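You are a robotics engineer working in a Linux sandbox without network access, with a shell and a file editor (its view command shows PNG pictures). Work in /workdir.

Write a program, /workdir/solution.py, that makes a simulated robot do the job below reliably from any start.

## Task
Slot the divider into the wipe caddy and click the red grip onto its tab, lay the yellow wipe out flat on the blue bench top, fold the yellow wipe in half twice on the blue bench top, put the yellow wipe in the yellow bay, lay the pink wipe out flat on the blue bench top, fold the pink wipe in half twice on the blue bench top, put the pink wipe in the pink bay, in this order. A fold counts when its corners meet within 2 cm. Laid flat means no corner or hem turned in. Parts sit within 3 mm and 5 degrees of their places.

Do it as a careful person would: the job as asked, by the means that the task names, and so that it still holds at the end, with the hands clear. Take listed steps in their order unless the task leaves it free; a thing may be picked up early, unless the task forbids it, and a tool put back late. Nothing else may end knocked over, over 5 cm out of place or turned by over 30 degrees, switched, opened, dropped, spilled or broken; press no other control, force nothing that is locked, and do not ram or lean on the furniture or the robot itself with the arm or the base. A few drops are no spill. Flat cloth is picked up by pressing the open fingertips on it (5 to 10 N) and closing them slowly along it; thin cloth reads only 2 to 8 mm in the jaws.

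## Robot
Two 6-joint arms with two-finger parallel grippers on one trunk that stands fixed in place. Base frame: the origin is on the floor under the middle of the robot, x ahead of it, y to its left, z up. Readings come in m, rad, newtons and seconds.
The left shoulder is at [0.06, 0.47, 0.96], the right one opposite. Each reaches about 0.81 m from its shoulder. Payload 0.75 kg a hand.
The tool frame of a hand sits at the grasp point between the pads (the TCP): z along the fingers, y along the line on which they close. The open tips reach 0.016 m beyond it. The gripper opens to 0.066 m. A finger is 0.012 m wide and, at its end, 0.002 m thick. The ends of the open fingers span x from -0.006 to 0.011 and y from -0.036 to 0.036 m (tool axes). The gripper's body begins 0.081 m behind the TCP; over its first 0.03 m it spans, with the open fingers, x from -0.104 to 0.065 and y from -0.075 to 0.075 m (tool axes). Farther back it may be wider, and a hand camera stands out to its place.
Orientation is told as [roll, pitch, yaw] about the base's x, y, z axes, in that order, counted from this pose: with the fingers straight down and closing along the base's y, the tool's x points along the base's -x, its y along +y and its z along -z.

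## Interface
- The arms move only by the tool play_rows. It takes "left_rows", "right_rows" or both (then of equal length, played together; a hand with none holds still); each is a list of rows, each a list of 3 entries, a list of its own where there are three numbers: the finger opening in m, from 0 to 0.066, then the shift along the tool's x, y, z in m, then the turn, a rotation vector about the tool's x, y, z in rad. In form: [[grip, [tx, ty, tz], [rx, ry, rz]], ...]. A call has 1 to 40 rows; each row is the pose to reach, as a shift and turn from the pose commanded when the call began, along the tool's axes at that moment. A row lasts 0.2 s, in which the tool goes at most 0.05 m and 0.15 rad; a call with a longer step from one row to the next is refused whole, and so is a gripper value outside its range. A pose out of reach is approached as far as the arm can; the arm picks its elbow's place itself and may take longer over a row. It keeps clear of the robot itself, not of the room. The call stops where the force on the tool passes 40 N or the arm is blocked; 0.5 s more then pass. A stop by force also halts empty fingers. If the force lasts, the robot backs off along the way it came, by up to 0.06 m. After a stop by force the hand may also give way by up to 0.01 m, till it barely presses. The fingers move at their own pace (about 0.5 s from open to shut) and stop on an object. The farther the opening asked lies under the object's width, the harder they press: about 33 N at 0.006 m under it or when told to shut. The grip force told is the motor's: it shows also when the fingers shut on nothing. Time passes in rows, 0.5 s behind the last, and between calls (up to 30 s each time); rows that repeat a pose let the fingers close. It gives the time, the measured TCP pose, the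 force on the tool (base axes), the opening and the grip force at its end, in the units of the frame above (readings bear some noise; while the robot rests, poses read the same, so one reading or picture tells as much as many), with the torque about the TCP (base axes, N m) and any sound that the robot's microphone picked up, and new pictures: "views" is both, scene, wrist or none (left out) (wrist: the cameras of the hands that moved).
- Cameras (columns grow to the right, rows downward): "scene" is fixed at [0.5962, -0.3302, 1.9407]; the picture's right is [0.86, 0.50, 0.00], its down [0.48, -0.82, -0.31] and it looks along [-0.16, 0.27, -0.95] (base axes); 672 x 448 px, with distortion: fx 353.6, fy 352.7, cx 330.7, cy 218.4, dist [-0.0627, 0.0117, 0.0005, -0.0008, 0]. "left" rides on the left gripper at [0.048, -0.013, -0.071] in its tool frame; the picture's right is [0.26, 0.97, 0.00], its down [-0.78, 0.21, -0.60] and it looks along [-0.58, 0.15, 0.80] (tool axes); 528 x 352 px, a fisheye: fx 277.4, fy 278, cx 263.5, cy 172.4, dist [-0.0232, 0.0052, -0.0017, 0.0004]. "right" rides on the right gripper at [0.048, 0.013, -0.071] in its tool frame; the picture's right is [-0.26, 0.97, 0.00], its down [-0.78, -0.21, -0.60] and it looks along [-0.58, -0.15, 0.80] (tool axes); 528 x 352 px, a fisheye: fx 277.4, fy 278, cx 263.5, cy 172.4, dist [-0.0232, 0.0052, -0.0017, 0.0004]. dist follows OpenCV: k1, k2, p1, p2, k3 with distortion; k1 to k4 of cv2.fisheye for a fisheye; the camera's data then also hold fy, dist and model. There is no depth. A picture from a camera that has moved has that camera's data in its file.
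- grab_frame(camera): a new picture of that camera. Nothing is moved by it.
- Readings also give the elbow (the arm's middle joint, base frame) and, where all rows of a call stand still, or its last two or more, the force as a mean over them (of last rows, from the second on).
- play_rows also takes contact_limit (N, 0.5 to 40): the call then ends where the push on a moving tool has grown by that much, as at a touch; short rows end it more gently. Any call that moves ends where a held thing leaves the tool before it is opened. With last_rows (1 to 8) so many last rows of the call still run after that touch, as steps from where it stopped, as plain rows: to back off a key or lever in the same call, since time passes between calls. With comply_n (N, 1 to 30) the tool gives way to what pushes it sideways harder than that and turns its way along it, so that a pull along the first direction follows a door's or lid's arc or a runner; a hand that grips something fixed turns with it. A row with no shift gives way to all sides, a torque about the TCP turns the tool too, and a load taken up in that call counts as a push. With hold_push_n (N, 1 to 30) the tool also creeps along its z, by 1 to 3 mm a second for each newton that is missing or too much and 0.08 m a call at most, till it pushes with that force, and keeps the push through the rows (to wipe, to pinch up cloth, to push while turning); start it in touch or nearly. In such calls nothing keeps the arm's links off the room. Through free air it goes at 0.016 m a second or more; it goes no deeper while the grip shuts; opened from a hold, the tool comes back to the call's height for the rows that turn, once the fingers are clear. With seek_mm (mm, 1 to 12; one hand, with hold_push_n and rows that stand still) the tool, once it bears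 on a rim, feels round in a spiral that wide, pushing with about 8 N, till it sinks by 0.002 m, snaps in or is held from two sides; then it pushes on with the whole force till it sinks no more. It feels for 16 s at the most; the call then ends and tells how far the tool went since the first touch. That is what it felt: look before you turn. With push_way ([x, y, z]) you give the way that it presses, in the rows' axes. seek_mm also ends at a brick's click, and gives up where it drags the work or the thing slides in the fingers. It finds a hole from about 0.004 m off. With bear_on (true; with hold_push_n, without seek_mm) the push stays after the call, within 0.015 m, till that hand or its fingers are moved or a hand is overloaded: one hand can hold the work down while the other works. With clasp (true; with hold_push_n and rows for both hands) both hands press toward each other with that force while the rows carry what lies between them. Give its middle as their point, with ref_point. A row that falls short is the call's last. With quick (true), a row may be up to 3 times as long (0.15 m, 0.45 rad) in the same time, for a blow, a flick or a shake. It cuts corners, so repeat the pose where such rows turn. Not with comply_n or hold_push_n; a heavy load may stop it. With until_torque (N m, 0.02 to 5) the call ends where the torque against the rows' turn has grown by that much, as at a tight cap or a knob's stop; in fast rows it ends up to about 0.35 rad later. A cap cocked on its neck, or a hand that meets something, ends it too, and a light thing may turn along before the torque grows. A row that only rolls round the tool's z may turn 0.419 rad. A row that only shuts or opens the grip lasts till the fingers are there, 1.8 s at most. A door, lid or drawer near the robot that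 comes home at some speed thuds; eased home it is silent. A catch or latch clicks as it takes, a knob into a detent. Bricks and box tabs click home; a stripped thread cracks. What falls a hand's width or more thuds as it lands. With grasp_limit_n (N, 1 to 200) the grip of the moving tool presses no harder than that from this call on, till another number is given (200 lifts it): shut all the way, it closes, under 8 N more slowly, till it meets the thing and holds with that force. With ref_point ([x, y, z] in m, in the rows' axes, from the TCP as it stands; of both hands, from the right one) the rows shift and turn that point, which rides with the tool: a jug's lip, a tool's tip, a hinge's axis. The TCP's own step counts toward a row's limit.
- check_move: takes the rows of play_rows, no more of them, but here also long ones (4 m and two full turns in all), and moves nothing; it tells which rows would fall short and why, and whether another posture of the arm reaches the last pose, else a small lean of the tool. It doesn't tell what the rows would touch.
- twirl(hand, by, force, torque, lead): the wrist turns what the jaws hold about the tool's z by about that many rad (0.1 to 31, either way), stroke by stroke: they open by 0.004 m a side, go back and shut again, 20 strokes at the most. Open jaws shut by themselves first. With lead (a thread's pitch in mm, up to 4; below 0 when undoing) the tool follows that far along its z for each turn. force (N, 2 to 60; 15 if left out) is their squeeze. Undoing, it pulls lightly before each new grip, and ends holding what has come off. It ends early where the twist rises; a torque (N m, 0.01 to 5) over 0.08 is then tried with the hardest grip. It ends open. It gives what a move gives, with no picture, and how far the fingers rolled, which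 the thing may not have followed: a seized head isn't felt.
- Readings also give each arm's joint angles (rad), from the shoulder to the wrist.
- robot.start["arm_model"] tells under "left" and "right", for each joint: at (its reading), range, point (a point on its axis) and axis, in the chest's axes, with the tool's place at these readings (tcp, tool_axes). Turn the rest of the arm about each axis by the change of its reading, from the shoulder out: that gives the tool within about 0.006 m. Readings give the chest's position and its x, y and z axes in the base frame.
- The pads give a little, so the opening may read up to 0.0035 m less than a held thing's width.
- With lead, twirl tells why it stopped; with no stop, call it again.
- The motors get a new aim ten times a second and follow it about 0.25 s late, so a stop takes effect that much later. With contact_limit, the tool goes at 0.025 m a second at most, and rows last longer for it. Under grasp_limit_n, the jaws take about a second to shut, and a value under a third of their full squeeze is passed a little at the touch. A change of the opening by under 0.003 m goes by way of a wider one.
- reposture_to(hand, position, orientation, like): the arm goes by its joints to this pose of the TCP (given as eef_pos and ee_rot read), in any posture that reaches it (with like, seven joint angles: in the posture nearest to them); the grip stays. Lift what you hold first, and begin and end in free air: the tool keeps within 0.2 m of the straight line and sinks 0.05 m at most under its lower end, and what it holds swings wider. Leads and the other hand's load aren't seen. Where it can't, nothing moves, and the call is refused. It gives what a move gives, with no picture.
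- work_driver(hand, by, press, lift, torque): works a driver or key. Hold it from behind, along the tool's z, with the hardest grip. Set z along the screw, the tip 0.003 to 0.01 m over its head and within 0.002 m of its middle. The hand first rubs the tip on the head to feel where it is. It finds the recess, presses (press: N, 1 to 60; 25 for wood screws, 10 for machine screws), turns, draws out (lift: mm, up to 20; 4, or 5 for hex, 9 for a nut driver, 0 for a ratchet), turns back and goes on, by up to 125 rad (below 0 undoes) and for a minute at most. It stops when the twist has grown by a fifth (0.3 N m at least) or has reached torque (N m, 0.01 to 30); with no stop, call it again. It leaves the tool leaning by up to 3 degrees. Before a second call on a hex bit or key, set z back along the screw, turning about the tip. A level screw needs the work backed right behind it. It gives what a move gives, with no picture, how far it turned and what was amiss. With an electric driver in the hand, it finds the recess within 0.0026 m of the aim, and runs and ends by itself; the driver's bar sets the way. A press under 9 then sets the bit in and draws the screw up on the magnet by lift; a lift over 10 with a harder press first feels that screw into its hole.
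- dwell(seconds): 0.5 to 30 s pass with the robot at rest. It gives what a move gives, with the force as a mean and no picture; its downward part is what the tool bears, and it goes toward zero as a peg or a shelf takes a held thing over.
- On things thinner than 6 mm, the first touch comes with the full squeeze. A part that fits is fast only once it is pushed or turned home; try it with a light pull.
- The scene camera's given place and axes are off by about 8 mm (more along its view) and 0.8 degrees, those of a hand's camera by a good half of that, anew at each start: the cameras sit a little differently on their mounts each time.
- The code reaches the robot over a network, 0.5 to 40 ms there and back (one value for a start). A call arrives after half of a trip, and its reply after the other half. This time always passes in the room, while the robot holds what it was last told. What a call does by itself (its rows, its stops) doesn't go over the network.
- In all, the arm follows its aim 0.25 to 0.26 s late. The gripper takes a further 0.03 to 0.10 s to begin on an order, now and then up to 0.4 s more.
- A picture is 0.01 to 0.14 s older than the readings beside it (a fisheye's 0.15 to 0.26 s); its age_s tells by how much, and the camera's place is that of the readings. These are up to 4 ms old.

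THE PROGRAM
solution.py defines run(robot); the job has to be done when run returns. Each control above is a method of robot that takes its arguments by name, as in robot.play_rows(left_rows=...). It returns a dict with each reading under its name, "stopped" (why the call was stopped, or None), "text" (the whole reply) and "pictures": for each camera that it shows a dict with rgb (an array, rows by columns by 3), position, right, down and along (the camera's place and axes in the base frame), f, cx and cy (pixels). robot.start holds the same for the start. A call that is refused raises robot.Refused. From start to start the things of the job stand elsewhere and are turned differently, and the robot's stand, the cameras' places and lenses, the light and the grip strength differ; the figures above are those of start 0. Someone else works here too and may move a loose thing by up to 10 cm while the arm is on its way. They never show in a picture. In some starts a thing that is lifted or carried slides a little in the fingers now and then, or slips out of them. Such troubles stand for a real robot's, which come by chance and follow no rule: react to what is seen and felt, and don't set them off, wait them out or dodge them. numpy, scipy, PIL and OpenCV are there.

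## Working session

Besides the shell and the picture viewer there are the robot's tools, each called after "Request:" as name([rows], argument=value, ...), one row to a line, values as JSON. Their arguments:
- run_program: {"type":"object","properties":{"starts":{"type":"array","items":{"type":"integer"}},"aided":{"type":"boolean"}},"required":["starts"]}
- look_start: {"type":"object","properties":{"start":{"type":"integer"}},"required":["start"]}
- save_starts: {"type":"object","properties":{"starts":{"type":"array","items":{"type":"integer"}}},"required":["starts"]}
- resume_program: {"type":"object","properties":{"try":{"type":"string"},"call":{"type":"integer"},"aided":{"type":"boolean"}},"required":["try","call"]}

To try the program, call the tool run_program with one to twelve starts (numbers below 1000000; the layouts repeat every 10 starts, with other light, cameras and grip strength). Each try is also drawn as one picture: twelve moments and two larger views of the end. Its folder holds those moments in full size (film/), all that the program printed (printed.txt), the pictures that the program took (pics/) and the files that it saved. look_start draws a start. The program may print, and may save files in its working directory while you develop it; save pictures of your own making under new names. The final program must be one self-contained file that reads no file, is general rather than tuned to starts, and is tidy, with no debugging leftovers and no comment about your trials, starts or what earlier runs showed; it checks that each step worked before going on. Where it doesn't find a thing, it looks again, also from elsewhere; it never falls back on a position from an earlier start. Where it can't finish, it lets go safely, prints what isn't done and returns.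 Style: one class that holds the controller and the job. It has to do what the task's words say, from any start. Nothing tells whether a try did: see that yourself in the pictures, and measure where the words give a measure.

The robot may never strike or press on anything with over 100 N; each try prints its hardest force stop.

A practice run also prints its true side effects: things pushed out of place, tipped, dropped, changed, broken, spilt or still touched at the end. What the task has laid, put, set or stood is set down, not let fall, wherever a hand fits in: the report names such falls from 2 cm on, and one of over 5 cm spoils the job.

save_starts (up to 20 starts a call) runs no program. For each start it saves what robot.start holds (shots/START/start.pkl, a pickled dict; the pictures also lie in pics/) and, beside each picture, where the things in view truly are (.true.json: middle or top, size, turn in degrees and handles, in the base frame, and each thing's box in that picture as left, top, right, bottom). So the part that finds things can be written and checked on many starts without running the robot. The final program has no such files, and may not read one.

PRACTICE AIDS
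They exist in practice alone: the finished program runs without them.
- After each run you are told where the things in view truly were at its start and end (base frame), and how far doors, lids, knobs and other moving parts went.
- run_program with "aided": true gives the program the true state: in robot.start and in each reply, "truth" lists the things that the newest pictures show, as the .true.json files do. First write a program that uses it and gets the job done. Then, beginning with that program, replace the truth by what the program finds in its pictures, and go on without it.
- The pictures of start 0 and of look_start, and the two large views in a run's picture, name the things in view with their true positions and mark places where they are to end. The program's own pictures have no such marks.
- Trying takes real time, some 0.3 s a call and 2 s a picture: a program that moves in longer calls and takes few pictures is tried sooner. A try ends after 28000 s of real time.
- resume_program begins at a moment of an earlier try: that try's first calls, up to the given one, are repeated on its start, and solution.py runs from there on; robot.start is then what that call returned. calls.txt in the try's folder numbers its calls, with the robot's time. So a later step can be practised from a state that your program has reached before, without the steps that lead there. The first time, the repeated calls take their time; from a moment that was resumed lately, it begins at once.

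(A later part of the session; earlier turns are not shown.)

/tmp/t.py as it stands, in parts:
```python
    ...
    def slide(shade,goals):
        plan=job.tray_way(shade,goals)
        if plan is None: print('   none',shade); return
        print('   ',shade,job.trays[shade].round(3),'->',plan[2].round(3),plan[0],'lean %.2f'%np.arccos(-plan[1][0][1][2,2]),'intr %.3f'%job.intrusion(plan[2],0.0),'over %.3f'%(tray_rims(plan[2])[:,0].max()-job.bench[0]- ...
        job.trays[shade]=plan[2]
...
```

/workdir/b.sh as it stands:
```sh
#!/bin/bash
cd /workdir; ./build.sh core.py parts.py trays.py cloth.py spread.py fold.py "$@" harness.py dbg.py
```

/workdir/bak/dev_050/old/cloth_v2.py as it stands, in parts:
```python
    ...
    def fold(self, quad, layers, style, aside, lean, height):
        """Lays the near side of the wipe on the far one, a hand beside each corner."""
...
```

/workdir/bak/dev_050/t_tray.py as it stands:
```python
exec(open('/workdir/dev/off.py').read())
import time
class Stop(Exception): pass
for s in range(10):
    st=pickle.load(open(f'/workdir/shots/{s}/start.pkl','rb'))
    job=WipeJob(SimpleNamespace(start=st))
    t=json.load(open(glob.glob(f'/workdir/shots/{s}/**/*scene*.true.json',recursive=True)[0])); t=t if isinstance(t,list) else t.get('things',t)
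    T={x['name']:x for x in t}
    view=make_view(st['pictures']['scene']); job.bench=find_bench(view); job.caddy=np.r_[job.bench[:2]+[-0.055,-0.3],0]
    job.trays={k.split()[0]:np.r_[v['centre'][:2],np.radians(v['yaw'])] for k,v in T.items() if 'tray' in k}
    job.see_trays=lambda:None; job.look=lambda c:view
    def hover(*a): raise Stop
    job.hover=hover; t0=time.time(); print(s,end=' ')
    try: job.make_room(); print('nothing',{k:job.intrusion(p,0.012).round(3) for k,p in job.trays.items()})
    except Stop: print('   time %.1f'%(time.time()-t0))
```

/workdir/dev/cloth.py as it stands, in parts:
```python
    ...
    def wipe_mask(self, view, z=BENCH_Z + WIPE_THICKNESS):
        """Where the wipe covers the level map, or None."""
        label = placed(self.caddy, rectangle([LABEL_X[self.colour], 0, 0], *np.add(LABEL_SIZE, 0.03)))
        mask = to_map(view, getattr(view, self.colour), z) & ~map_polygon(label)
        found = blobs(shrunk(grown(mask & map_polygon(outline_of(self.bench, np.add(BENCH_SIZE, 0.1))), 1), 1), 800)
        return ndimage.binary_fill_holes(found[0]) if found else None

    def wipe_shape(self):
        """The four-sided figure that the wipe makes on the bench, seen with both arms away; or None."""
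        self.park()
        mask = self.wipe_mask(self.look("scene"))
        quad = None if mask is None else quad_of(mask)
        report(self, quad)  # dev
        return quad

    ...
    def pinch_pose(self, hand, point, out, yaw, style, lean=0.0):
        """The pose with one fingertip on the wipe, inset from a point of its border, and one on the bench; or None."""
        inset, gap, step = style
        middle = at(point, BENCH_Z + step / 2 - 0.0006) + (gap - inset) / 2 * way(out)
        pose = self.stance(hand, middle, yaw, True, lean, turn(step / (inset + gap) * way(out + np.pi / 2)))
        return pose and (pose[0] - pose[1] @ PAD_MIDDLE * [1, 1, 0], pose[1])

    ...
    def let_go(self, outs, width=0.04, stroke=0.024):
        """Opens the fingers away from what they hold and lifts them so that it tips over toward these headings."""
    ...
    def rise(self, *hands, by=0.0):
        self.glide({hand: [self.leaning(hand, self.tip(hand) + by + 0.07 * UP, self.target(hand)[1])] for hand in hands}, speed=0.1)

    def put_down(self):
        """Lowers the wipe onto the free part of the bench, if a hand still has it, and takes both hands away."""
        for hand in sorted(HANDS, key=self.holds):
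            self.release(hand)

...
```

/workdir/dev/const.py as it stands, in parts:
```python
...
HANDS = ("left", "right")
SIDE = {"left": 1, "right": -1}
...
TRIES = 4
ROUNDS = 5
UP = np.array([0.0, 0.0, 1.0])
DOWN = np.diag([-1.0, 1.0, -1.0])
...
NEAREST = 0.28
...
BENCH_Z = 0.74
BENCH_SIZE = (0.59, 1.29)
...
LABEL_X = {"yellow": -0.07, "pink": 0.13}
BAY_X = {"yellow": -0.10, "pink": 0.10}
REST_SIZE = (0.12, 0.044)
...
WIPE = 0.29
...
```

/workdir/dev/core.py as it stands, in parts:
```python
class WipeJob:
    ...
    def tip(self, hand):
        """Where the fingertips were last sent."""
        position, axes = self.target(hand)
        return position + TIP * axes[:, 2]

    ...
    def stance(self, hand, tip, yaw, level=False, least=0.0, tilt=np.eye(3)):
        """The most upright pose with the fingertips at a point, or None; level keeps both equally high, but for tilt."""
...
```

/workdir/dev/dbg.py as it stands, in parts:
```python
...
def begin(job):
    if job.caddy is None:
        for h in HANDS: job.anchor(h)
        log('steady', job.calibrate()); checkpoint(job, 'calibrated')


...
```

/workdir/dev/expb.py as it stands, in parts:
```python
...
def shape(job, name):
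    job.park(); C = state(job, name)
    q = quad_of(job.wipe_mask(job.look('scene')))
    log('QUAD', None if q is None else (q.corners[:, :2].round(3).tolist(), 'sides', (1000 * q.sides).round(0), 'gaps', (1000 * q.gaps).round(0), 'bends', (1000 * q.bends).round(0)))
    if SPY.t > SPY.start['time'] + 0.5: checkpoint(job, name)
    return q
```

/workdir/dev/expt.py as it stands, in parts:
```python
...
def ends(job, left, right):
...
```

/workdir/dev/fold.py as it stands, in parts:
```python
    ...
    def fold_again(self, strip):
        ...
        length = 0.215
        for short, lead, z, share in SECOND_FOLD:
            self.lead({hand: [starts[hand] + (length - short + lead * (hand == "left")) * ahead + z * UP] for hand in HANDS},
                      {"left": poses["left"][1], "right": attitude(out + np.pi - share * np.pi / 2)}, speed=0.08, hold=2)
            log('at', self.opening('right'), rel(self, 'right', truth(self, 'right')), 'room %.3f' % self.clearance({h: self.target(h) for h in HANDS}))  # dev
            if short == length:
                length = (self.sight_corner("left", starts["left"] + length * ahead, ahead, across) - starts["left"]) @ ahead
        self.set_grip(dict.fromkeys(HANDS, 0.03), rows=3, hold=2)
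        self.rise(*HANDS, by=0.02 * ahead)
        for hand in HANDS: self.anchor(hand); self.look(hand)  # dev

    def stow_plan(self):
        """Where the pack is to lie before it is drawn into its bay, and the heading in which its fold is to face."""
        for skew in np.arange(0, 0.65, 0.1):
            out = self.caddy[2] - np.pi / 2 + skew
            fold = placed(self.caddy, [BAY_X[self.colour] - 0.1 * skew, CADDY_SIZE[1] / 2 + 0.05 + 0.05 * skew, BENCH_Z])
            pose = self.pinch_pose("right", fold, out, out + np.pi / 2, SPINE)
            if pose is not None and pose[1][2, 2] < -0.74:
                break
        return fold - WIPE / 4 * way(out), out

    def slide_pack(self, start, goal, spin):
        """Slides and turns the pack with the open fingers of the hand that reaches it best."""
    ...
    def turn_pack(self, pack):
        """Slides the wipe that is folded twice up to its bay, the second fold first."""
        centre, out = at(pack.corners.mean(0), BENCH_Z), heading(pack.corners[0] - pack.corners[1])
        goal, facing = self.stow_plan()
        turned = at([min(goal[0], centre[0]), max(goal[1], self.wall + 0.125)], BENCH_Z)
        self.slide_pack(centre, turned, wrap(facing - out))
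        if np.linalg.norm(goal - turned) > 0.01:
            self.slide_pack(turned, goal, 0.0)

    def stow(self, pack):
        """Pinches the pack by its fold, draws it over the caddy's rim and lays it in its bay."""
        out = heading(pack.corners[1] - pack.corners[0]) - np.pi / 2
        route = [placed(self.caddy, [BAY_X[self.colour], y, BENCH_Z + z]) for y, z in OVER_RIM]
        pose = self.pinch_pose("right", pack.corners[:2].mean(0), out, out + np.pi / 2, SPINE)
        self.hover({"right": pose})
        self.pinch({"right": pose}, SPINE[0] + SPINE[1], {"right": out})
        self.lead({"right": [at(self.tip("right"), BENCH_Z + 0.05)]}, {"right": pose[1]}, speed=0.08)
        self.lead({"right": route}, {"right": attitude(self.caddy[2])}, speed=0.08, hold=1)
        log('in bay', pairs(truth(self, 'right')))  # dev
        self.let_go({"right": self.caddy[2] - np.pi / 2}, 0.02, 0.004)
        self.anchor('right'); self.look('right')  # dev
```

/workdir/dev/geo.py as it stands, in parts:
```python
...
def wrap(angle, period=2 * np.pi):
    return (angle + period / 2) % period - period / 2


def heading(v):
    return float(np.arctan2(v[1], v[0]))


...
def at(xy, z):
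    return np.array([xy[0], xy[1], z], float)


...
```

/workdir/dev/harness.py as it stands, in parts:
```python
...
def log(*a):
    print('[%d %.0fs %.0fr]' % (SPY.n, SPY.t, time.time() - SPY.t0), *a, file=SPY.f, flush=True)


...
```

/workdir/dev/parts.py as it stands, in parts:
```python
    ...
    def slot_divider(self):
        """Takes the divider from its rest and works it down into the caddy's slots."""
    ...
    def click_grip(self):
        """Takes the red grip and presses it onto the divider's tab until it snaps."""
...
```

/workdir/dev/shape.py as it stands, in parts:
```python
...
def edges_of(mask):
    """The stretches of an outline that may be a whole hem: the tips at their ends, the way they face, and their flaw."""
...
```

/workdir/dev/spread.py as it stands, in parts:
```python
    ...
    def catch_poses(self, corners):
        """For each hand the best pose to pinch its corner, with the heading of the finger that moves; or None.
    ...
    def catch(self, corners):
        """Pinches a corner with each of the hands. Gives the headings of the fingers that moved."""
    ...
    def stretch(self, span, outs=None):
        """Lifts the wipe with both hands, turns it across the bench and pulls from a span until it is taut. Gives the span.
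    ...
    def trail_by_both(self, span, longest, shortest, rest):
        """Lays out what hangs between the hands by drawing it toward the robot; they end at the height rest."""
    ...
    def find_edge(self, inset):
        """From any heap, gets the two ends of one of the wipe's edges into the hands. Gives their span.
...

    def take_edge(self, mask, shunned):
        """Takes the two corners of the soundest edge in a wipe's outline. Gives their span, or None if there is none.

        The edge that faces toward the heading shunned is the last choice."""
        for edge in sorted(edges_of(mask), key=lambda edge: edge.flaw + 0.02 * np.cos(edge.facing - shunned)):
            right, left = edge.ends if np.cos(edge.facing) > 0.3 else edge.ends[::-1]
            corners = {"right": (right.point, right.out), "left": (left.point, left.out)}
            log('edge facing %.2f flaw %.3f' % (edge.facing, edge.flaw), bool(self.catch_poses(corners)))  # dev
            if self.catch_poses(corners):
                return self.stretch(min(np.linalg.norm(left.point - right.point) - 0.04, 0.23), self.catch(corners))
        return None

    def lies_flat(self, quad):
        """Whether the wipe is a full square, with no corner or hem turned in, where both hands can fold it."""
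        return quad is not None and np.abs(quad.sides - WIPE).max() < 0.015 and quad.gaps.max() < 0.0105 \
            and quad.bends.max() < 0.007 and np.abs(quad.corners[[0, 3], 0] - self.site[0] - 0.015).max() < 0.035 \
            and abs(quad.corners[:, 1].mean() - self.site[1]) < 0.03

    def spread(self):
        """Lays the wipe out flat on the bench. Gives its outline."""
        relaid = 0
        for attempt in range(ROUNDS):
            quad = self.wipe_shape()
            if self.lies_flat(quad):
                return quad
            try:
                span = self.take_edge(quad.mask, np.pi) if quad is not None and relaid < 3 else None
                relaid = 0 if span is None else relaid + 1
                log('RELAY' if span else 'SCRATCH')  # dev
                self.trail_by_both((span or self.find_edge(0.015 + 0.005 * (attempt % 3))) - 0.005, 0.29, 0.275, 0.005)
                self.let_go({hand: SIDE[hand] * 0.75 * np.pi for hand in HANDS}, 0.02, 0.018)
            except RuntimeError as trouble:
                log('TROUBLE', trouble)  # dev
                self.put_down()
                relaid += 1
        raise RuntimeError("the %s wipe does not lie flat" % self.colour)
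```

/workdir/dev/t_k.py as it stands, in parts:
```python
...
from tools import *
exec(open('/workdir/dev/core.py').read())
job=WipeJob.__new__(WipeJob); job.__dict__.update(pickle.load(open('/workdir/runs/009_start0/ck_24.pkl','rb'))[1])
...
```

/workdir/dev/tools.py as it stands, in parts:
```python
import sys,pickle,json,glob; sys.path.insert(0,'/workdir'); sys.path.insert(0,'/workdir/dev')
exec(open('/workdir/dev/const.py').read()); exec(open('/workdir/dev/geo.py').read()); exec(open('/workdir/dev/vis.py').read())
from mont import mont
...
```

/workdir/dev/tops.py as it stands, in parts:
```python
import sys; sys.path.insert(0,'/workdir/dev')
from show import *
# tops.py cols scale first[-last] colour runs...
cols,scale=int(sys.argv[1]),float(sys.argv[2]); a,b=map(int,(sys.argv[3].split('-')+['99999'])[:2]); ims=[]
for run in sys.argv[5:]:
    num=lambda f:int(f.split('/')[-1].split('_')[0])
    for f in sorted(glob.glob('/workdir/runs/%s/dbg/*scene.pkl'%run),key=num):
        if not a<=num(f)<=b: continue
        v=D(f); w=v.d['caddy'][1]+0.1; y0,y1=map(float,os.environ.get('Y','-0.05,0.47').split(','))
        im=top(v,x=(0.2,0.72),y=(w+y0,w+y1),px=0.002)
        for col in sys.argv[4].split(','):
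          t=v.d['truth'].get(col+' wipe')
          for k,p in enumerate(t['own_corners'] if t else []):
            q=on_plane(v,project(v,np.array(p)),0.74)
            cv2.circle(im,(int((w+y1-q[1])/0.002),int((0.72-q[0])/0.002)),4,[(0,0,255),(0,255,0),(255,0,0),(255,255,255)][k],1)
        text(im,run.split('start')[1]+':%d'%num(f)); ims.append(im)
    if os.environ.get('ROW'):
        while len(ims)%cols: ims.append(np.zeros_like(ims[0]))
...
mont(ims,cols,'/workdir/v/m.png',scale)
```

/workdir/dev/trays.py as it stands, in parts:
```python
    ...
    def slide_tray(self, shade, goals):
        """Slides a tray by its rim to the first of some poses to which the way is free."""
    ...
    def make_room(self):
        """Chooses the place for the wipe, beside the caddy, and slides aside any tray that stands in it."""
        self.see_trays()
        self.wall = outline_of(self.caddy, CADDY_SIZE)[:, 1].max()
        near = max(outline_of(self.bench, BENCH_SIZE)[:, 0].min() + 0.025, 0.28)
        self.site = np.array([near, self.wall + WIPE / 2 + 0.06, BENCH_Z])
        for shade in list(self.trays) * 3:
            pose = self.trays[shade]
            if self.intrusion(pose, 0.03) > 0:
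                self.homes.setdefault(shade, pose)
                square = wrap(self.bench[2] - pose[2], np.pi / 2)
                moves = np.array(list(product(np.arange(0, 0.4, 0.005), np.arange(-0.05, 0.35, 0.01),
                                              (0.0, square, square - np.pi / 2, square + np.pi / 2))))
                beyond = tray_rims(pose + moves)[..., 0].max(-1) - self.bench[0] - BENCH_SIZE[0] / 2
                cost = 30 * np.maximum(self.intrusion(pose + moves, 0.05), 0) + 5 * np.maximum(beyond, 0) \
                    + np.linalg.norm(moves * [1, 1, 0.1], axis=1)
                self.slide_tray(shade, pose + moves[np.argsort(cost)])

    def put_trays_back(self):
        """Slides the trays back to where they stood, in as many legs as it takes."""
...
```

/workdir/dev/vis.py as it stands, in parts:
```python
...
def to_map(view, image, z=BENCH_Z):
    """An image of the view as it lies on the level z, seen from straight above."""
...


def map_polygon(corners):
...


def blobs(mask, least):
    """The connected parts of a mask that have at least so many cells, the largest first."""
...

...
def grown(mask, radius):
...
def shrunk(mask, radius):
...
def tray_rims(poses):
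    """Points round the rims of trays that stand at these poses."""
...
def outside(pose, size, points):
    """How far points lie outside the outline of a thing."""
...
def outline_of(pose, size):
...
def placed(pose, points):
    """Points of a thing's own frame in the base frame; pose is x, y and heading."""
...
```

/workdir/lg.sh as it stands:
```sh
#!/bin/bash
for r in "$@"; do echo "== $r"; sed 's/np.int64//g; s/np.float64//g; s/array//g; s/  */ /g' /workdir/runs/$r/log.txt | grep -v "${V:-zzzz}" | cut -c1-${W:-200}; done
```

View /workdir/v/m.png

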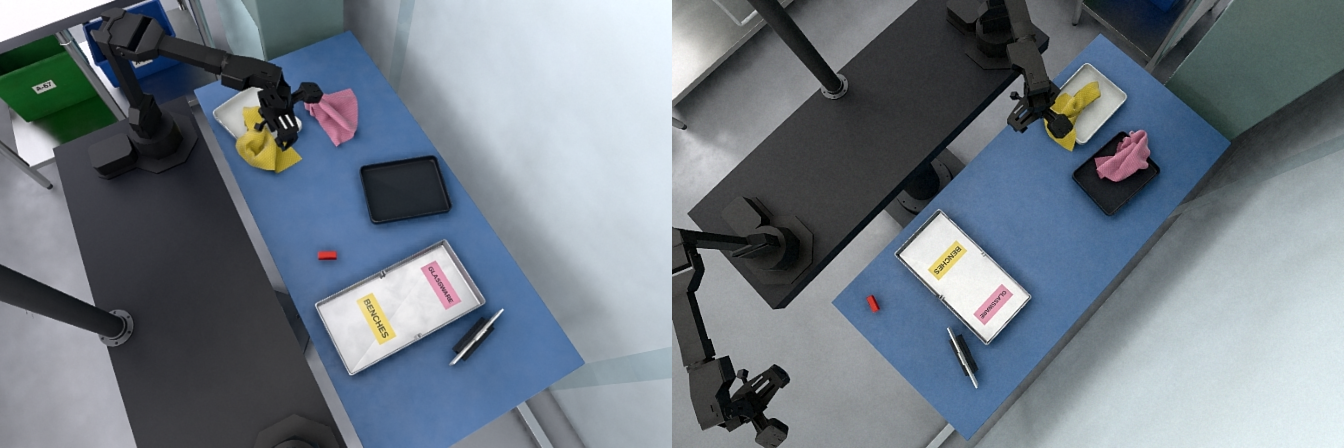

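```bash
cd /workdir && python3 - <<'E'
p='/workdir/dev/trays.py'; s=open(p).read()
old=s[s.index("                moves = np.array(list(product(np.arange(0, 0.4"):s.index("                self.slide_tray(shade, pose + moves[np.argsort(cost)])")]
s=s.replace(old,'''                moves = np.array(list(product(np.arange(-0.1, 0.4, 0.005), np.arange(-0.05, 0.35, 0.01),
                                              (0.0, square, square - np.pi / 2, square + np.pi / 2))))
                reach, intrusion = tray_rims(pose + moves)[..., 0], self.intrusion(pose + moves, 0.05)
                beyond = reach.max(-1) - self.bench[0] - BENCH_SIZE[0] / 2
                # Where no single slide makes room, the first one turns the tray's narrow way toward the robot.
                cost = 30 * np.maximum(intrusion, 0) + 5 * np.maximum(beyond, 0) + np.linalg.norm(moves * [1, 1, 0.1], axis=1) \\
                    + 100 * np.ptp(reach, axis=-1) * (intrusion > 0.02)
''')
open(p,'w').write(s)
E
./b.sh && python3 dev/t_tray.py
```

```text
0
   time 0.0
1
    black [ 0.498  0.059 -2.478] -> [ 0.718  0.059 -1.571] left lean 0.50 intr -0.053 over 0.008
    black [ 0.718  0.059 -1.571] -> [ 0.498  0.059 -2.478] left lean 0.50 intr 0.173 over -0.164
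   time 0.3
2
    black [ 0.465  0.099 -0.175] -> [ 0.725  0.099 -1.571] left lean 0.50 intr -0.050 over -0.035
    black [ 0.725  0.099 -1.571] -> [ 0.465  0.099 -0.175] left lean 0.50 intr 0.173 over -0.258
   time 0.2
3
    black [ 0.593  0.298 -1.466] -> [ 0.593  0.378 -1.466] left lean 0.00 intr -0.050 over -0.107
    black [ 0.593  0.378 -1.466] -> [ 0.593  0.298 -1.466] left lean 0.00 intr 0.030 over -0.107
   time 0.2
4
    black [ 0.54   0.304 -1.361] -> [ 0.54   0.324 -1.571] left lean 0.00 intr -0.054 over -0.120
    black [ 0.54   0.324 -1.571] -> [ 0.54   0.304 -1.361] left lean 0.00 intr -0.020 over -0.100
   time 0.2
5
   time 0.0
6
    black [ 0.58   0.304 -1.588] -> [ 0.58   0.374 -1.588] left lean 0.00 intr -0.053 over -0.128
    black [ 0.58   0.374 -1.588] -> [ 0.58   0.304 -1.588] left lean 0.00 intr 0.015 over -0.128
   time 0.2
7
    black [ 0.67   0.303 -1.449] -> [ 0.7    0.363 -1.571] left lean 0.00 intr -0.051 over -0.010
    black [ 0.7    0.363 -1.571] -> [ 0.67   0.303 -1.449] left lean 0.00 intr -0.017 over -0.028
   time 0.2
8
    black [ 0.637  0.432 -1.676] -> [ 0.637  0.472 -1.676] left lean 0.00 intr -0.053 over -0.113
    black [ 0.637  0.472 -1.676] -> [ 0.637  0.432 -1.676] left lean 0.00 intr -0.016 over -0.113
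   time 0.2
9
    black [0.643 0.042 2.845] -> [0.553 0.102 4.712] left lean 0.50 intr 0.112 over -0.157
    black [0.553 0.102 4.712] -> [0.718 0.102 4.712] left lean 0.50 intr -0.053 over 0.008
    black [0.718 0.102 4.712] -> [0.643 0.042 4.246] left lean 0.50 intr 0.059 over -0.030
    black [0.643 0.042 4.246] -> [0.643 0.042 3.895] left lean 0.75 intr 0.069 over -0.020
    black [0.643 0.042 3.895] -> [0.643 0.042 2.845] left lean 0.50 intr 0.065 over -0.024
   time 2.3
```

```bash
cd /workdir && python3 - <<'E'
p='/workdir/dev/spread.py'; s=open(p).read()
old=s[s.index("    def take_edge("):s.index("    def lies_flat(")]
s=s.replace(old,'''    def sound_edges(self, quad):
        """The hems in a wipe's outline, each as a corner for either hand. Those that hung free when it was laid come first."""
        edges = sorted(edges_of(quad.mask), key=lambda edge: edge.flaw - 0.02 * np.cos(edge.facing)) if quad else []
        log('edges', [(round(wrap(e.facing), 1), round(e.flaw, 3)) for e in edges])  # dev
        return [{hand: (tip.point, tip.out) for hand, tip in zip(("right", "left"), edge.ends[::1 if np.cos(edge.facing) > 0.3 else -1])}
                for edge in edges]

    def take_edge(self, quad):
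        """Takes the two corners of the soundest hem that the hands can reach. Gives their span, or None if there is none."""
        edges = self.sound_edges(quad)
        if edges and not self.catch_poses(edges[0]) and edges[0]["right"][0][0] > self.site[0] + 0.8 * WIPE:
            middle = quad.corners.mean(0)[1]
            self.slide({hand: [self.stance(hand, np.array([NEAREST + x, middle + 0.095 * SIDE[hand], BENCH_Z + 0.001]), 0.0)
                               for x in (0.075, 0.015)] for hand in HANDS}, 0.0)
            edges = self.sound_edges(self.wipe_shape())
        for corners in filter(self.catch_poses, edges):
            span = np.linalg.norm(corners["left"][0] - corners["right"][0])
            return self.stretch(min(span - 0.04, 0.23), self.catch(corners))
        return None

''')
s=s.replace("self.take_edge(quad.mask, np.pi) if quad is not None and relaid < 3 else None","self.take_edge(quad) if relaid < 3 else None")
open(p,'w').write(s)
E
./b.sh; cat > cmd.txt <<'E'
job.colour='yellow'; job.site[1]=job.wall+0.205
q=job.spread()
E
```

```text
(no output)
```

Request:
resume_program(try="084_start8", call=81, aided=true)

```text
start 8: the program ran to its end; ended at 238 s after 33 calls; force stops 0; side effects: none; picture: runs/085_start8/film.png
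truly, at the start (base frame, m): divider middle [0.674, -0.324, 0.779], turned -20.0 degrees; red grip middle [0.362, -0.406, 0.751], turned -18.0 degrees; yellow wipe middle [0.387, 0.505, 0.762], its own corners [[0.373, 0.626, 0.745], [0.381, 0.518, 0.745], [0.481, 0.39, 0.743], [0.325, 0.536, 0.745]], 27% lying open; blue bench top top [0.56, 0.15, 0.74], turned -90.0 degrees; yellow bay top [0.405, -0.15, 0.744], turned -90.0 degrees; pink wipe middle [0.625, 0.506, 0.765], its own corners [[0.65, 0.594, 0.741], [0.575, 0.525, 0.746], [0.552, 0.425, 0.745], [0.667, 0.499, 0.745]], 24% lying open; pink bay top [0.605, -0.15, 0.744], turned -90.0 degrees; white wash tray middle [0.4, 0.545, 0.752], turned -90.0 degrees; black wash tray middle [0.637, 0.432, 0.752], turned -96.0 degrees
truly, at the end (base frame, m): divider middle [0.674, -0.324, 0.779], turned -20.0 degrees; red grip middle [0.362, -0.406, 0.751], turned -18.0 degrees; yellow wipe middle [0.423, 0.139, 0.742], its own corners [[0.584, 0.268, 0.743], [0.549, -0.023, 0.741], [0.268, 0.007, 0.751], [0.3, 0.286, 0.749]], 98% lying open; blue bench top top [0.56, 0.15, 0.74], turned -90.0 degrees; yellow bay top [0.405, -0.15, 0.744], turned -90.0 degrees; pink wipe middle [0.625, 0.506, 0.765], its own corners [[0.65, 0.594, 0.741], [0.575, 0.525, 0.746], [0.552, 0.425, 0.745], [0.667, 0.499, 0.745]], 24% lying open; pink bay top [0.605, -0.15, 0.744], turned -90.0 degrees; white wash tray middle [0.401, 0.545, 0.752], turned -90.0 degrees
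```

```bash
cd /workdir; R=$(ls runs | tail -1); V='CHECK\|trays' W=220 ./lg.sh $R; python3 dev/tops.py 5 1.2 0 yellow $R
```

```text
== 085_start8
[0 177s 0r] resumed ['/workdir/runs/084_start8/ck_81.pkl'] ((0.000200000000000089), '/workdir/runs/084_start8/ck_81.pkl')
[82 177s 1r] STATE yellow [[290, 257, 1], [260, 8, 8], [540, -37, 4], [569, 255, 3]] open 0.9 top 23 sides [279, 251, 284, 293] xy 396 3d 396
[82 177s 1r] QUAD ([[256, 7], [538, -38], [572, 256], [290, 250]], 'sides', [285, 296, 282, 245], 'gaps', [4, 7, 14, 1], 'bends', [2, 4, 7, 6])
[82 177s 1r] edges [(-0.1, (0.014)), (-1.7, (0.011)), (1.5, (0.031)), (3.0, (0.031))]
[88 189s 19r] slid {'left': ([ 1.9, 1.4, -0.7]), 'right': ([ 6.6, -0.8, 0.1])}
[91 196s 31r] STATE yellow [[245, 235, -2], [241, 6, -49], [492, -33, 3], [526, 257, 3]] open 0.88 top 22 sides [282, 234, 259, 292] xy 380 3d 383
[91 196s 31r] QUAD ([[257, -2], [488, -33], [525, 258], [232, 269]], 'sides', [232, 293, 293, 272], 'gaps', [3, 3, 10, 15], 'bends', [3, 3, 12, 9])
[91 196s 31r] edges [(-0.1, (0.011)), (1.6, (0.015)), (-1.7, (0.035)), (-3.1, (0.026))]
[95 204s 41r] catch right scene->wrist [3. 1.] out -0.91 truth (2, [5, -3, 3])
[96 204s 42r] catch left scene->wrist [3. 6.] out 0.70 truth (3, [6, 0, 3])
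[97 206s 45r] down {'right': ([0.1, -1.1, 3.9], (0.29)), 'left': ([-1.1, 0.9, -1.8], (0.06))}
[100 210s 59r] pinched [0.0022, 0.0022]
[107 219s 89r] span 0.290 reached 0.2701 [0.0024, 0.0022] yaws [-2.36, 2.35] [[24, 132, -274], [2, -153, -269], [6, -149, 6], [1, 131, 4]]
[107 219s 89r] RELAY
[109 222s 99r] lay from 0.35 [[27, 142, -272], [17, -145, -274], [5, -149, -7], [3, 129, 2]]
[114 238s 143r] STATE yellow [[584, 268, 3], [549, -23, 1], [268, 7, 11], [300, 286, 9]] open 0.98 top 15 sides [285, 293, 283, 281] xy 410 3d 410
[114 238s 143r] QUAD ([[265, 11], [547, -25], [578, 267], [287, 294]], 'sides', [284, 294, 292, 284], 'gaps', [2, 4, 5, 9], 'bends', [2, 2, 2, 2])
```

View /workdir/v/m.png

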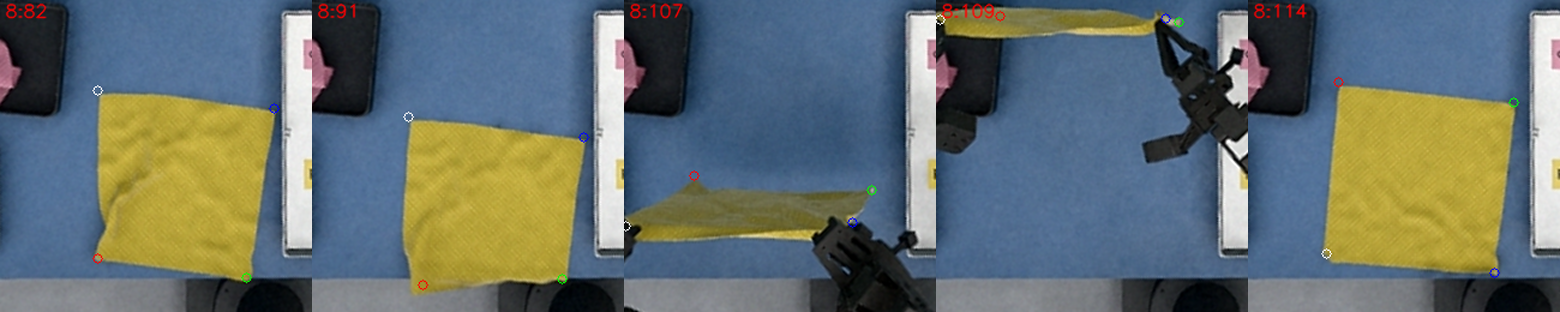

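```bash
cd /workdir && cat dev/parts.py build.sh; grep -n "def apart" -A4 dev/*.py | head; grep -n "def outside" -A6 dev/vis.py
```

```text
    # ------------------------------------------------------------ the divider and its grip

    def sight_part(self, boxes, pose, seat, spread):
        """The x, y and heading of a standing part, fitted in the right hand's picture; or None."""
        def pose_of(x):
            return placed(pose, [x[0], x[1], seat]), rot_z(pose[2] + x[2])

        self.anchor("right")
        view = self.look("right")
        x, share = fit_part(view, boxes, pose_of, np.array(spread), part_colours(view, boxes))
        log('sight_part', (1000 * x).round(1), 'share %.2f' % share, 'truth err', part_error(np.r_[pose_of(x)[0][:2], pose[2] + x[2]], boxes))  # dev
        return np.r_[pose_of(x)[0][:2], pose[2] + x[2]] if share > 0.35 else None

    def over(self, point, yaw, level):
        """The right hand's pose with the fingertips at a point, turned by yaw or half a turn more."""
        bearing = self.bearing("right", point)
        pose = self.stance("right", point, bearing + wrap(yaw - bearing, np.pi), level)
        if pose is None:
            raise RuntimeError("the right hand cannot reach")
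        return pose

    def take_part(self, boxes, pose, seat, height):
        """Looks at a part from two sides, grips it and lifts it. Gives its pose in the tool's axes, or None."""
        top = seat + boxes[-1, 0, 2] + boxes[-1, 1, 2] / 2
        self.swing({"right": self.over(at(pose, top + 0.085), pose[2] + np.pi / 2, False)}, grips={"right": OPEN})
        first = self.sight_part(boxes, pose, seat, [0.02, 0.02, 0.2])
        if first is None:
            return None
        self.swing({"right": self.over(at(first, top + 0.02), first[2], True)})
        pose = self.sight_part(boxes, first, seat, [0.0007, 0.005, 0.05])
        if pose is None or np.linalg.norm((pose - first)[:2]) > 0.005:
            self.shift("right", 0.06 * UP)
            return None
        position, axes = self.over(at(pose, seat + height), pose[2], True)
        position, width = position - FINGER_MIDDLE * axes[:, 0], boxes[0, 1, 1]
        self.glide({"right": [(position + 0.03 * UP, axes), (position, axes)]}, grips={"right": width + 0.02}, speed=0.06)
        self.set_grip({"right": 0.0}, rows=3, hold=1)
        position, axes = self.pose("right")
        along = axes.T @ way(pose[2]) * np.sign(axes[:, 1] @ way(pose[2] + np.pi / 2)) * [1, 0, 1]
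        held = (at(pose, seat) - position) @ axes * [1, 0, 1], np.column_stack([along, [0, 1, 0], np.cross(along, [0, 1, 0])])
        if self.grips_part(boxes):
            self.shift("right", (CADDY_RIM + 0.02 - seat) * UP, speed=0.08)
        log('taken', self.opening('right'))  # dev
        if self.grips_part(boxes):
            return held
        self.release_part(boxes)
        return None

    def grips_part(self, boxes):
        return -0.0033 < self.opening("right") - boxes[0, 1, 1] < 0.002

    def release_part(self, boxes):
        self.set_grip({"right": boxes[0, 1, 1] + 0.022})
        self.shift("right", 0.07 * UP)

    def bring(self, held, seat, height):
        """Takes a held part to a height over its seat in the caddy. Gives the tool's pose for the seat."""
        for _ in range(3):
            poses = [rot_z(self.caddy[2] + side * np.pi / 2) @ held[1].T for side in (1, -1)]
            poses = [(placed(self.caddy, seat) - axes @ held[0], axes) for axes in poses]
            poses = [pose for pose in poses if self.reaches("right", *pose, 0.006)]
            if not poses:
                raise RuntimeError("the caddy is out of reach")
            position, axes = poses[0]
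            self.move("right", at(self.target("right")[0], max(self.target("right")[0][2], position[2] + height)))
            self.swing({"right": (position + height * UP, axes)})
            self.anchor("right")
            seen = self.fit_caddy(self.look("right"), self.caddy)
            if seen is not None and apart(seen, self.caddy) < 0.007:
                break
            self.survey()
        return position, axes

    def work_in(self, pose, start, end, along, across):
        """Lowers what the right hand holds between two heights over its seat, rubbing it to and fro.

        Gives whether it has come down."""
        position, axes = pose
        self.move("right", position + start * UP, axes, speed=0.05)
        angles = np.arange(int(round((start - end) / 0.004)) * 4 + 1) * np.pi / 2
        sway = np.column_stack([across * np.sin(0.6 * angles), along * np.sin(angles), np.linspace(start, end, len(angles))])
        self.glide({"right": [(position + rot_z(self.caddy[2]) @ step, axes) for step in [*sway, end * UP]]}, speed=0.04, hold=1)
        log('worked', (self.pose("right")[0][2] - position[2] - end).round(4))  # dev
        return self.pose("right")[0][2] < position[2] + end + 0.004

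    def press_home(self, pose, force):
        """Presses what the right hand holds onto its seat. Gives how far above it the hand stays."""
        self.move("right", *pose, speed=0.04)
        self.play({"right": [self.goal["right"]] * 3}, pushes={"right": force * np.arange(1, 4) / 3}, hold=1)
        height = self.pose("right")[0][2] - pose[0][2]
        self.play({"right": [self.goal["right"]]})
        log('home', height)  # dev
        return height

    def slot_divider(self):
        """Takes the divider from its rest and works it down into the caddy's slots."""
        for _ in range(TRIES):
            pose = find_divider(self.survey(), self.bench, self.caddy)
            held = None if pose is None else self.take_part(DIVIDER, pose, REST_SEAT, 0.034)
            if held is not None:
                break
        else:
            raise RuntimeError("the divider could not be picked up")
        for attempt in range(TRIES):
            pose = self.bring(held, CADDY_FLOOR * UP, 0.06)
            show(self, DIVIDER, 'above')  # dev
            if not self.grips_part(DIVIDER):
                raise RuntimeError("the divider has slipped out of the fingers")
            if self.work_in(pose, 0.042, 0.022, 0.003 + 0.001 * attempt, 0.0015 * attempt) and self.press_home(pose, 6) < 0.009:
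                position, axes = self.pose("right")
                self.tab = (position + axes @ held[0] - at(self.caddy, 0)) @ rot_z(self.caddy[2])
                self.release_part(DIVIDER)
                return
        raise RuntimeError("the divider does not go into its slots")

    def click_grip(self):
        """Takes the red grip and presses it onto the divider's tab until it snaps."""
        for attempt in range(2 * TRIES):
            pose = find_grip(self.survey(), self.bench)
            held = None if pose is None else self.take_part(GRIP, pose, BENCH_Z, 0.006)
            for retry in range(0 if held is None else TRIES):
                pose = self.bring(held, at(self.tab, GRIP_SEAT), 0.035)
                show(self, GRIP, 'above')  # dev
                if not self.grips_part(GRIP):
                    break
                self.snapped = False
                if self.work_in(pose, 0.018, 0.006, 0.0015 + 0.001 * retry, 0.001 + 0.001 * retry):
                    self.press_home(pose, 12 + 6 * retry)
                if self.snapped:
                    self.release_part(GRIP)
                    return
            if self.grips_part(GRIP):
                break
        raise RuntimeError("the red grip has not clicked onto the tab")
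#!/bin/bash
cd /workdir/dev; cat const.py geo.py vis.py shape.py pvis.py "$@" > ../solution.py; python3 -c "import ast;ast.parse(open('/workdir/solution.py').read())"
dev/vis.py:235:def apart(pose, other):
dev/vis.py-236-    """How far the ends of a thing of the caddy's size lie apart in two poses."""
dev/vis.py-237-    return np.linalg.norm((pose - other)[:2]) + CADDY_SIZE[0] / 2 * abs(wrap(pose[2] - other[2]))
dev/vis.py-238-
dev/vis.py-239-
229:def outside(pose, size, points):
230-    """How far points lie outside the outline of a thing."""
231-    own = (np.asarray(points, float) - at(pose, 0)) @ rot_z(pose[2])
232-    return np.linalg.norm(np.maximum(np.abs(own[..., :2]) - np.divide(size, 2), 0), axis=-1)
233-
234-
235-def apart(pose, other):
```

```bash
cd /workdir && cat > dev/job.py <<'E'

    # ------------------------------------------------------------ the job

    def lies_in_bay(self, pack):
        bay = np.r_[placed(self.caddy, [BAY_X[self.colour], 0, 0])[:2], self.caddy[2]]
        return measures(pack, WIPE / 2, WIPE / 2) and outside(bay, BAY_SIZE, pack.corners).max() == 0

    def put_away(self):
        """Lays the wipe out, folds it twice and stows it, looking at it after each step.

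        A step that has changed nothing is repeated. Where the wipe has come out wrong, it is laid out anew."""
        steps = [(self.lay_out, self.lies_flat),
                 (self.fold_over, lambda strip: measures(strip, WIPE / 2, WIPE)),
                 (self.turn_strip, lambda strip: measures(strip, WIPE, WIPE / 2)),
                 (self.fold_again, lambda pack: measures(pack, WIPE / 2, WIPE / 2)),
                 (self.turn_pack, self.lies_ready),
                 (self.stow, self.lies_in_bay)]
        done, quad, self.relaid = 0, self.wipe_shape(), 0
        for _ in range(ROUNDS):
            step, has_worked = steps[done]
            log('STEP', self.colour, step.__name__)  # dev
            try:
                step(quad)
            except RuntimeError as trouble:
                log('TROUBLE', trouble)  # dev
                self.put_down()
            quad = self.wipe_shape()
            if has_worked(quad):
                done += 1
            elif done and not steps[done - 1][1](quad):
                done = self.relaid = 0
            if done == len(steps):
                return
        raise RuntimeError("the %s wipe does not lie folded in its bay" % self.colour)
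E
python3 - <<'E'
p='/workdir/dev/spread.py'; s=open(p).read()
old=s[s.index("    def spread(self):"):]
s=s.replace(old,'''    def lay_out(self, quad):
        """Hangs the wipe from the two ends of one edge and lays it out on the bench."""
        self.relaid += 1
        span = self.take_edge(quad) if self.relaid % 4 else None
        log('RELAY' if span else 'SCRATCH')  # dev
        self.trail_by_both((span or self.find_edge(0.015 + 0.005 * ((self.relaid - 1) % 3))) - 0.005, 0.29, 0.275, 0.005)
        self.let_go({hand: SIDE[hand] * 0.75 * np.pi for hand in HANDS}, 0.02, 0.018)
''')
open(p,'w').write(s)
p='/workdir/dev/shape.py'; s=open(p).read()
s+='''

def measures(quad, depth, width):
    """Whether a four-sided figure is the rectangle of this depth and width, with nothing standing out of it."""
    return quad is not None and np.abs(quad.sides - [depth, width] * 2).max() < 0.025 and quad.bends.max() < 0.02


def side_facing(quad, toward):
    """The middle of that side of a figure which faces most nearly toward a heading, and its own heading."""
    sides = [((a + b) / 2, heading(b - a) - np.pi / 2) for a, b in zip(quad.corners, np.roll(quad.corners, -1, 0))]
    return max(sides, key=lambda side: np.cos(side[1] - toward))
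'''
open(p,'w').write(s)
p='/workdir/dev/fold.py'; s=open(p).read()
s=s.replace('''        self.rise(*HANDS, by=0.02 * ahead)
''','''        self.rise(*HANDS, by=0.02 * ahead)
        self.facing = back
''')
s=s.replace("at(pack.corners.mean(0), BENCH_Z), heading(pack.corners[0] - pack.corners[1])","at(pack.corners.mean(0), BENCH_Z), side_facing(pack, self.facing)[1]")
s=s.replace('''        self.slide_pack(centre, turned, wrap(facing - out))
''','''        self.slide_pack(centre, turned, wrap(facing - out))
        self.facing = facing
''')
s=s.replace('''    def stow(self, pack):''','''    def lies_ready(self, pack):
        goal, facing = self.stow_plan()
        return measures(pack, WIPE / 2, WIPE / 2) and np.linalg.norm((pack.corners.mean(0) - goal)[:2]) < 0.025 \\
            and abs(wrap(side_facing(pack, self.facing)[1] - facing)) < 0.25

    def stow(self, pack):''')
s=s.replace("        out = heading(pack.corners[1] - pack.corners[0]) - np.pi / 2\n","        fold, out = side_facing(pack, self.facing)\n")
s=s.replace('self.pinch_pose("right", pack.corners[:2].mean(0), out,','self.pinch_pose("right", fold, out,')
open(p,'w').write(s)
p='/workdir/dev/cloth.py'; s=open(p).read()
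old=s[s.index("        mask = to_map(view, getattr(view, self.colour), z)"):s.index("    def wipe_shape")]
s=s.replace(old,'''        mask = to_map(view, getattr(view, self.colour), z) & map_polygon(outline_of(self.bench, np.add(BENCH_SIZE, 0.1)))
        found = [blob for blob in blobs(shrunk(grown(mask, 1), 1), 800) if np.sum(blob & ~map_polygon(label)) > 400]
        return ndimage.binary_fill_holes(found[0]) if found else None

''')
open(p,'w').write(s)
p='/workdir/dev/const.py'; s=open(p).read()
s=s.replace("ROUNDS = 5\n","ROUNDS = 10\n").replace('BAY_X = {','BAY_SIZE = (0.196, 0.196)\nBAY_X = {'); open(p,'w').write(s)
p='/workdir/dev/core.py'; s=open(p).read()
s=s.replace("        self.snapped = False\n","        self.snapped, self.relaid, self.facing = False, 0, 0.0\n",1); open(p,'w').write(s)
E
sed -i 's/fold.py "\$@"/fold.py job.py "$@"/' b.sh; ./b.sh; cat > cmd.txt <<'E'
begin(job); job.slot_divider(); job.click_grip(); job.make_room()
for job.colour in ('yellow', 'pink'):
    try: job.put_away()
    except RuntimeError as e: log('FAILED', e); break
else: job.put_trays_back()
E
```

```text
(no output)
```

Request:
run_program(starts=[0,8,2,9], aided=true)

```text
start 0: the program ran to its end; ended at 126 s after 75 calls; force stops 0; side effects: wp divider is still touched; picture: runs/086_start0/film.png
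truly, at the start (base frame, m): divider middle [0.617, -0.428, 0.779], turned -16.0 degrees; red grip middle [0.433, -0.501, 0.751], turned -13.0 degrees; yellow wipe middle [0.337, 0.4, 0.765], its own corners [[0.321, 0.513, 0.741], [0.325, 0.408, 0.745], [0.435, 0.328, 0.754], [0.25, 0.416, 0.775]], 28% lying open; blue bench top top [0.51, 0.05, 0.74], turned -90.0 degrees; yellow bay top [0.355, -0.25, 0.744], turned -90.0 degrees; pink wipe middle [0.569, 0.405, 0.762], its own corners [[0.605, 0.476, 0.745], [0.536, 0.43, 0.745], [0.515, 0.291, 0.777], [0.682, 0.417, 0.745]], 27% lying open; pink bay top [0.555, -0.25, 0.744], turned -90.0 degrees; white wash tray middle [0.346, 0.354, 0.752], turned -92.0 degrees; divider rest middle [0.617, -0.428, 0.752], turned -16.0 degrees
truly, at the end (base frame, m): divider middle [0.456, -0.247, 0.795], turned 90.0 degrees; red grip middle [0.433, -0.501, 0.751], turned -13.0 degrees; yellow wipe middle [0.337, 0.4, 0.765], its own corners [[0.321, 0.513, 0.741], [0.325, 0.408, 0.745], [0.435, 0.328, 0.754], [0.25, 0.416, 0.775]], 28% lying open; blue bench top top [0.51, 0.05, 0.74], turned -90.0 degrees; yellow bay top [0.355, -0.25, 0.744], turned -90.0 degrees; pink wipe middle [0.569, 0.405, 0.762], its own corners [[0.605, 0.476, 0.745], [0.536, 0.43, 0.745], [0.515, 0.291, 0.777], [0.682, 0.417, 0.745]], 27% lying open; pink bay top [0.555, -0.251, 0.744], turned -90.0 degrees; wipe caddy middle [0.455, -0.25, 0.76], turned -90.0 degrees; divider rest middle [0.617, -0.428, 0.752], turned -16.0 degrees; white wash tray middle [0.346, 0.354, 0.752], turned -92.0 degrees

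start 8: the program ran to its end; ended at 819 s after 409 calls; force stops 0; side effects: none; picture: runs/086_start8/film.png
truly, at the start (base frame, m): divider middle [0.674, -0.324, 0.779], turned -20.0 degrees; red grip middle [0.362, -0.406, 0.751], turned -18.0 degrees; yellow wipe middle [0.387, 0.505, 0.762], its own corners [[0.373, 0.626, 0.745], [0.381, 0.518, 0.745], [0.481, 0.39, 0.743], [0.325, 0.536, 0.745]], 27% lying open; blue bench top top [0.56, 0.15, 0.74], turned -90.0 degrees; yellow bay top [0.405, -0.15, 0.744], turned -90.0 degrees; pink wipe middle [0.625, 0.506, 0.765], its own corners [[0.65, 0.594, 0.741], [0.575, 0.525, 0.746], [0.552, 0.425, 0.745], [0.667, 0.499, 0.745]], 24% lying open; pink bay top [0.605, -0.15, 0.744], turned -90.0 degrees; white wash tray middle [0.4, 0.545, 0.752], turned -90.0 degrees; black wash tray middle [0.637, 0.432, 0.752], turned -96.0 degrees
truly, at the end (base frame, m): divider middle [0.505, -0.151, 0.777], turned 90.0 degrees; red grip middle [0.506, -0.151, 0.807], turned 90.0 degrees; yellow wipe middle [0.434, 0.159, 0.742], its own corners [[0.578, 0.305, 0.743], [0.296, 0.292, 0.749], [0.291, 0.012, 0.749], [0.578, 0.019, 0.75]], 99% lying open; blue bench top top [0.56, 0.15, 0.74], turned -90.0 degrees; yellow bay top [0.405, -0.15, 0.744], turned -90.0 degrees; pink wipe middle [0.629, 0.533, 0.763], its own corners [[0.656, 0.624, 0.741], [0.578, 0.554, 0.746], [0.553, 0.451, 0.745], [0.65, 0.518, 0.745]], 24% lying open; pink bay top [0.605, -0.15, 0.744], turned -90.0 degrees; white wash tray middle [0.4, 0.545, 0.752], turned -90.0 degrees

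start 2: the program ran to its end; ended at 898 s after 488 calls; force stops 0; side effects: wp pink tub was pushed out of place; picture: runs/086_start2/film.png
truly, at the start (base frame, m): divider middle [0.445, -0.375, 0.779], turned -23.0 degrees; red grip middle [0.424, -0.472, 0.751], turned 1.0 degrees; yellow wipe middle [0.394, 0.458, 0.766], its own corners [[0.377, 0.579, 0.747], [0.38, 0.465, 0.745], [0.498, 0.38, 0.771], [0.34, 0.498, 0.751]], 19% lying open; blue bench top top [0.56, 0.1, 0.74], turned -90.0 degrees; yellow bay top [0.405, -0.2, 0.744], turned -90.0 degrees; pink wipe middle [0.617, 0.46, 0.758], its own corners [[0.64, 0.537, 0.741], [0.575, 0.464, 0.741], [0.584, 0.322, 0.744], [0.732, 0.508, 0.741]], 32% lying open; pink bay top [0.605, -0.2, 0.744], turned -90.0 degrees; white wash tray middle [0.399, 0.481, 0.752], turned -102.0 degrees; black wash tray middle [0.465, 0.099, 0.752], turned -10.0 degrees; wipe caddy middle [0.505, -0.2, 0.76], turned -90.0 degrees
truly, at the end (base frame, m): divider middle [0.506, -0.201, 0.777], turned 90.0 degrees; red grip middle [0.506, -0.201, 0.807], turned 90.0 degrees; yellow wipe middle [0.405, -0.209, 0.749], its own corners [[0.467, -0.122, 0.752], [0.464, -0.149, 0.762], [0.468, -0.158, 0.769], [0.466, -0.121, 0.745]], 28% lying open; blue bench top top [0.56, 0.1, 0.74], turned -90.0 degrees; yellow bay top [0.405, -0.201, 0.744], turned -90.0 degrees; pink wipe middle [0.591, -0.201, 0.748], its own corners [[0.658, -0.141, 0.745], [0.637, -0.117, 0.754], [0.65, -0.122, 0.748], [0.649, -0.121, 0.745]], 27% lying open; pink bay top [0.605, -0.202, 0.744], turned -90.0 degrees; white wash tray middle [0.4, 0.481, 0.752], turned -102.0 degrees; divider rest middle [0.444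, -0.375, 0.752], turned -22.0 degrees

start 9: the program ran to its end; ended at 865 s after 453 calls; force stops 0; side effects: wp pink tub was pushed out of place; picture: runs/086_start9/film.png
truly, at the start (base frame, m): divider middle [0.584, -0.412, 0.779], turned 16.0 degrees; red grip middle [0.348, -0.039, 0.751], turned 154.0 degrees; yellow wipe middle [0.336, 0.404, 0.762], its own corners [[0.318, 0.52, 0.745], [0.332, 0.418, 0.745], [0.422, 0.281, 0.741], [0.254, 0.417, 0.742]], 29% lying open; blue bench top top [0.51, 0.05, 0.74], turned -90.0 degrees; yellow bay top [0.355, -0.25, 0.744], turned -90.0 degrees; pink wipe middle [0.567, 0.41, 0.758], its own corners [[0.59, 0.487, 0.741], [0.525, 0.414, 0.741], [0.534, 0.271, 0.744], [0.683, 0.458, 0.741]], 32% lying open; pink bay top [0.555, -0.25, 0.744], turned -90.0 degrees; white wash tray middle [0.353, 0.472, 0.752], turned -75.0 degrees; black wash tray middle [0.643, 0.042, 0.752], turned 163.0 degrees; divider rest middle [0.584, -0.412, 0.752], turned 16.0 degrees
truly, at the end (base frame, m): divider middle [0.455, -0.251, 0.777], turned 90.0 degrees; red grip middle [0.455, -0.251, 0.807], turned -90.0 degrees; yellow wipe middle [0.425, 0.059, 0.742], its own corners [[0.286, -0.094, 0.745], [0.289, 0.183, 0.741], [0.566, 0.209, 0.741], [0.532, -0.04, 0.741]], 96% lying open; blue bench top top [0.51, 0.05, 0.74], turned -90.0 degrees; yellow bay top [0.355, -0.25, 0.744], turned -90.0 degrees; pink wipe middle [0.567, 0.41, 0.758], its own corners [[0.59, 0.487, 0.741], [0.525, 0.414, 0.741], [0.534, 0.271, 0.744], [0.683, 0.458, 0.741]], 32% lying open; pink bay top [0.555, -0.25, 0.744], turned -90.0 degrees; white wash tray middle [0.353, 0.472, 0.752], turned -75.0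 degrees
```

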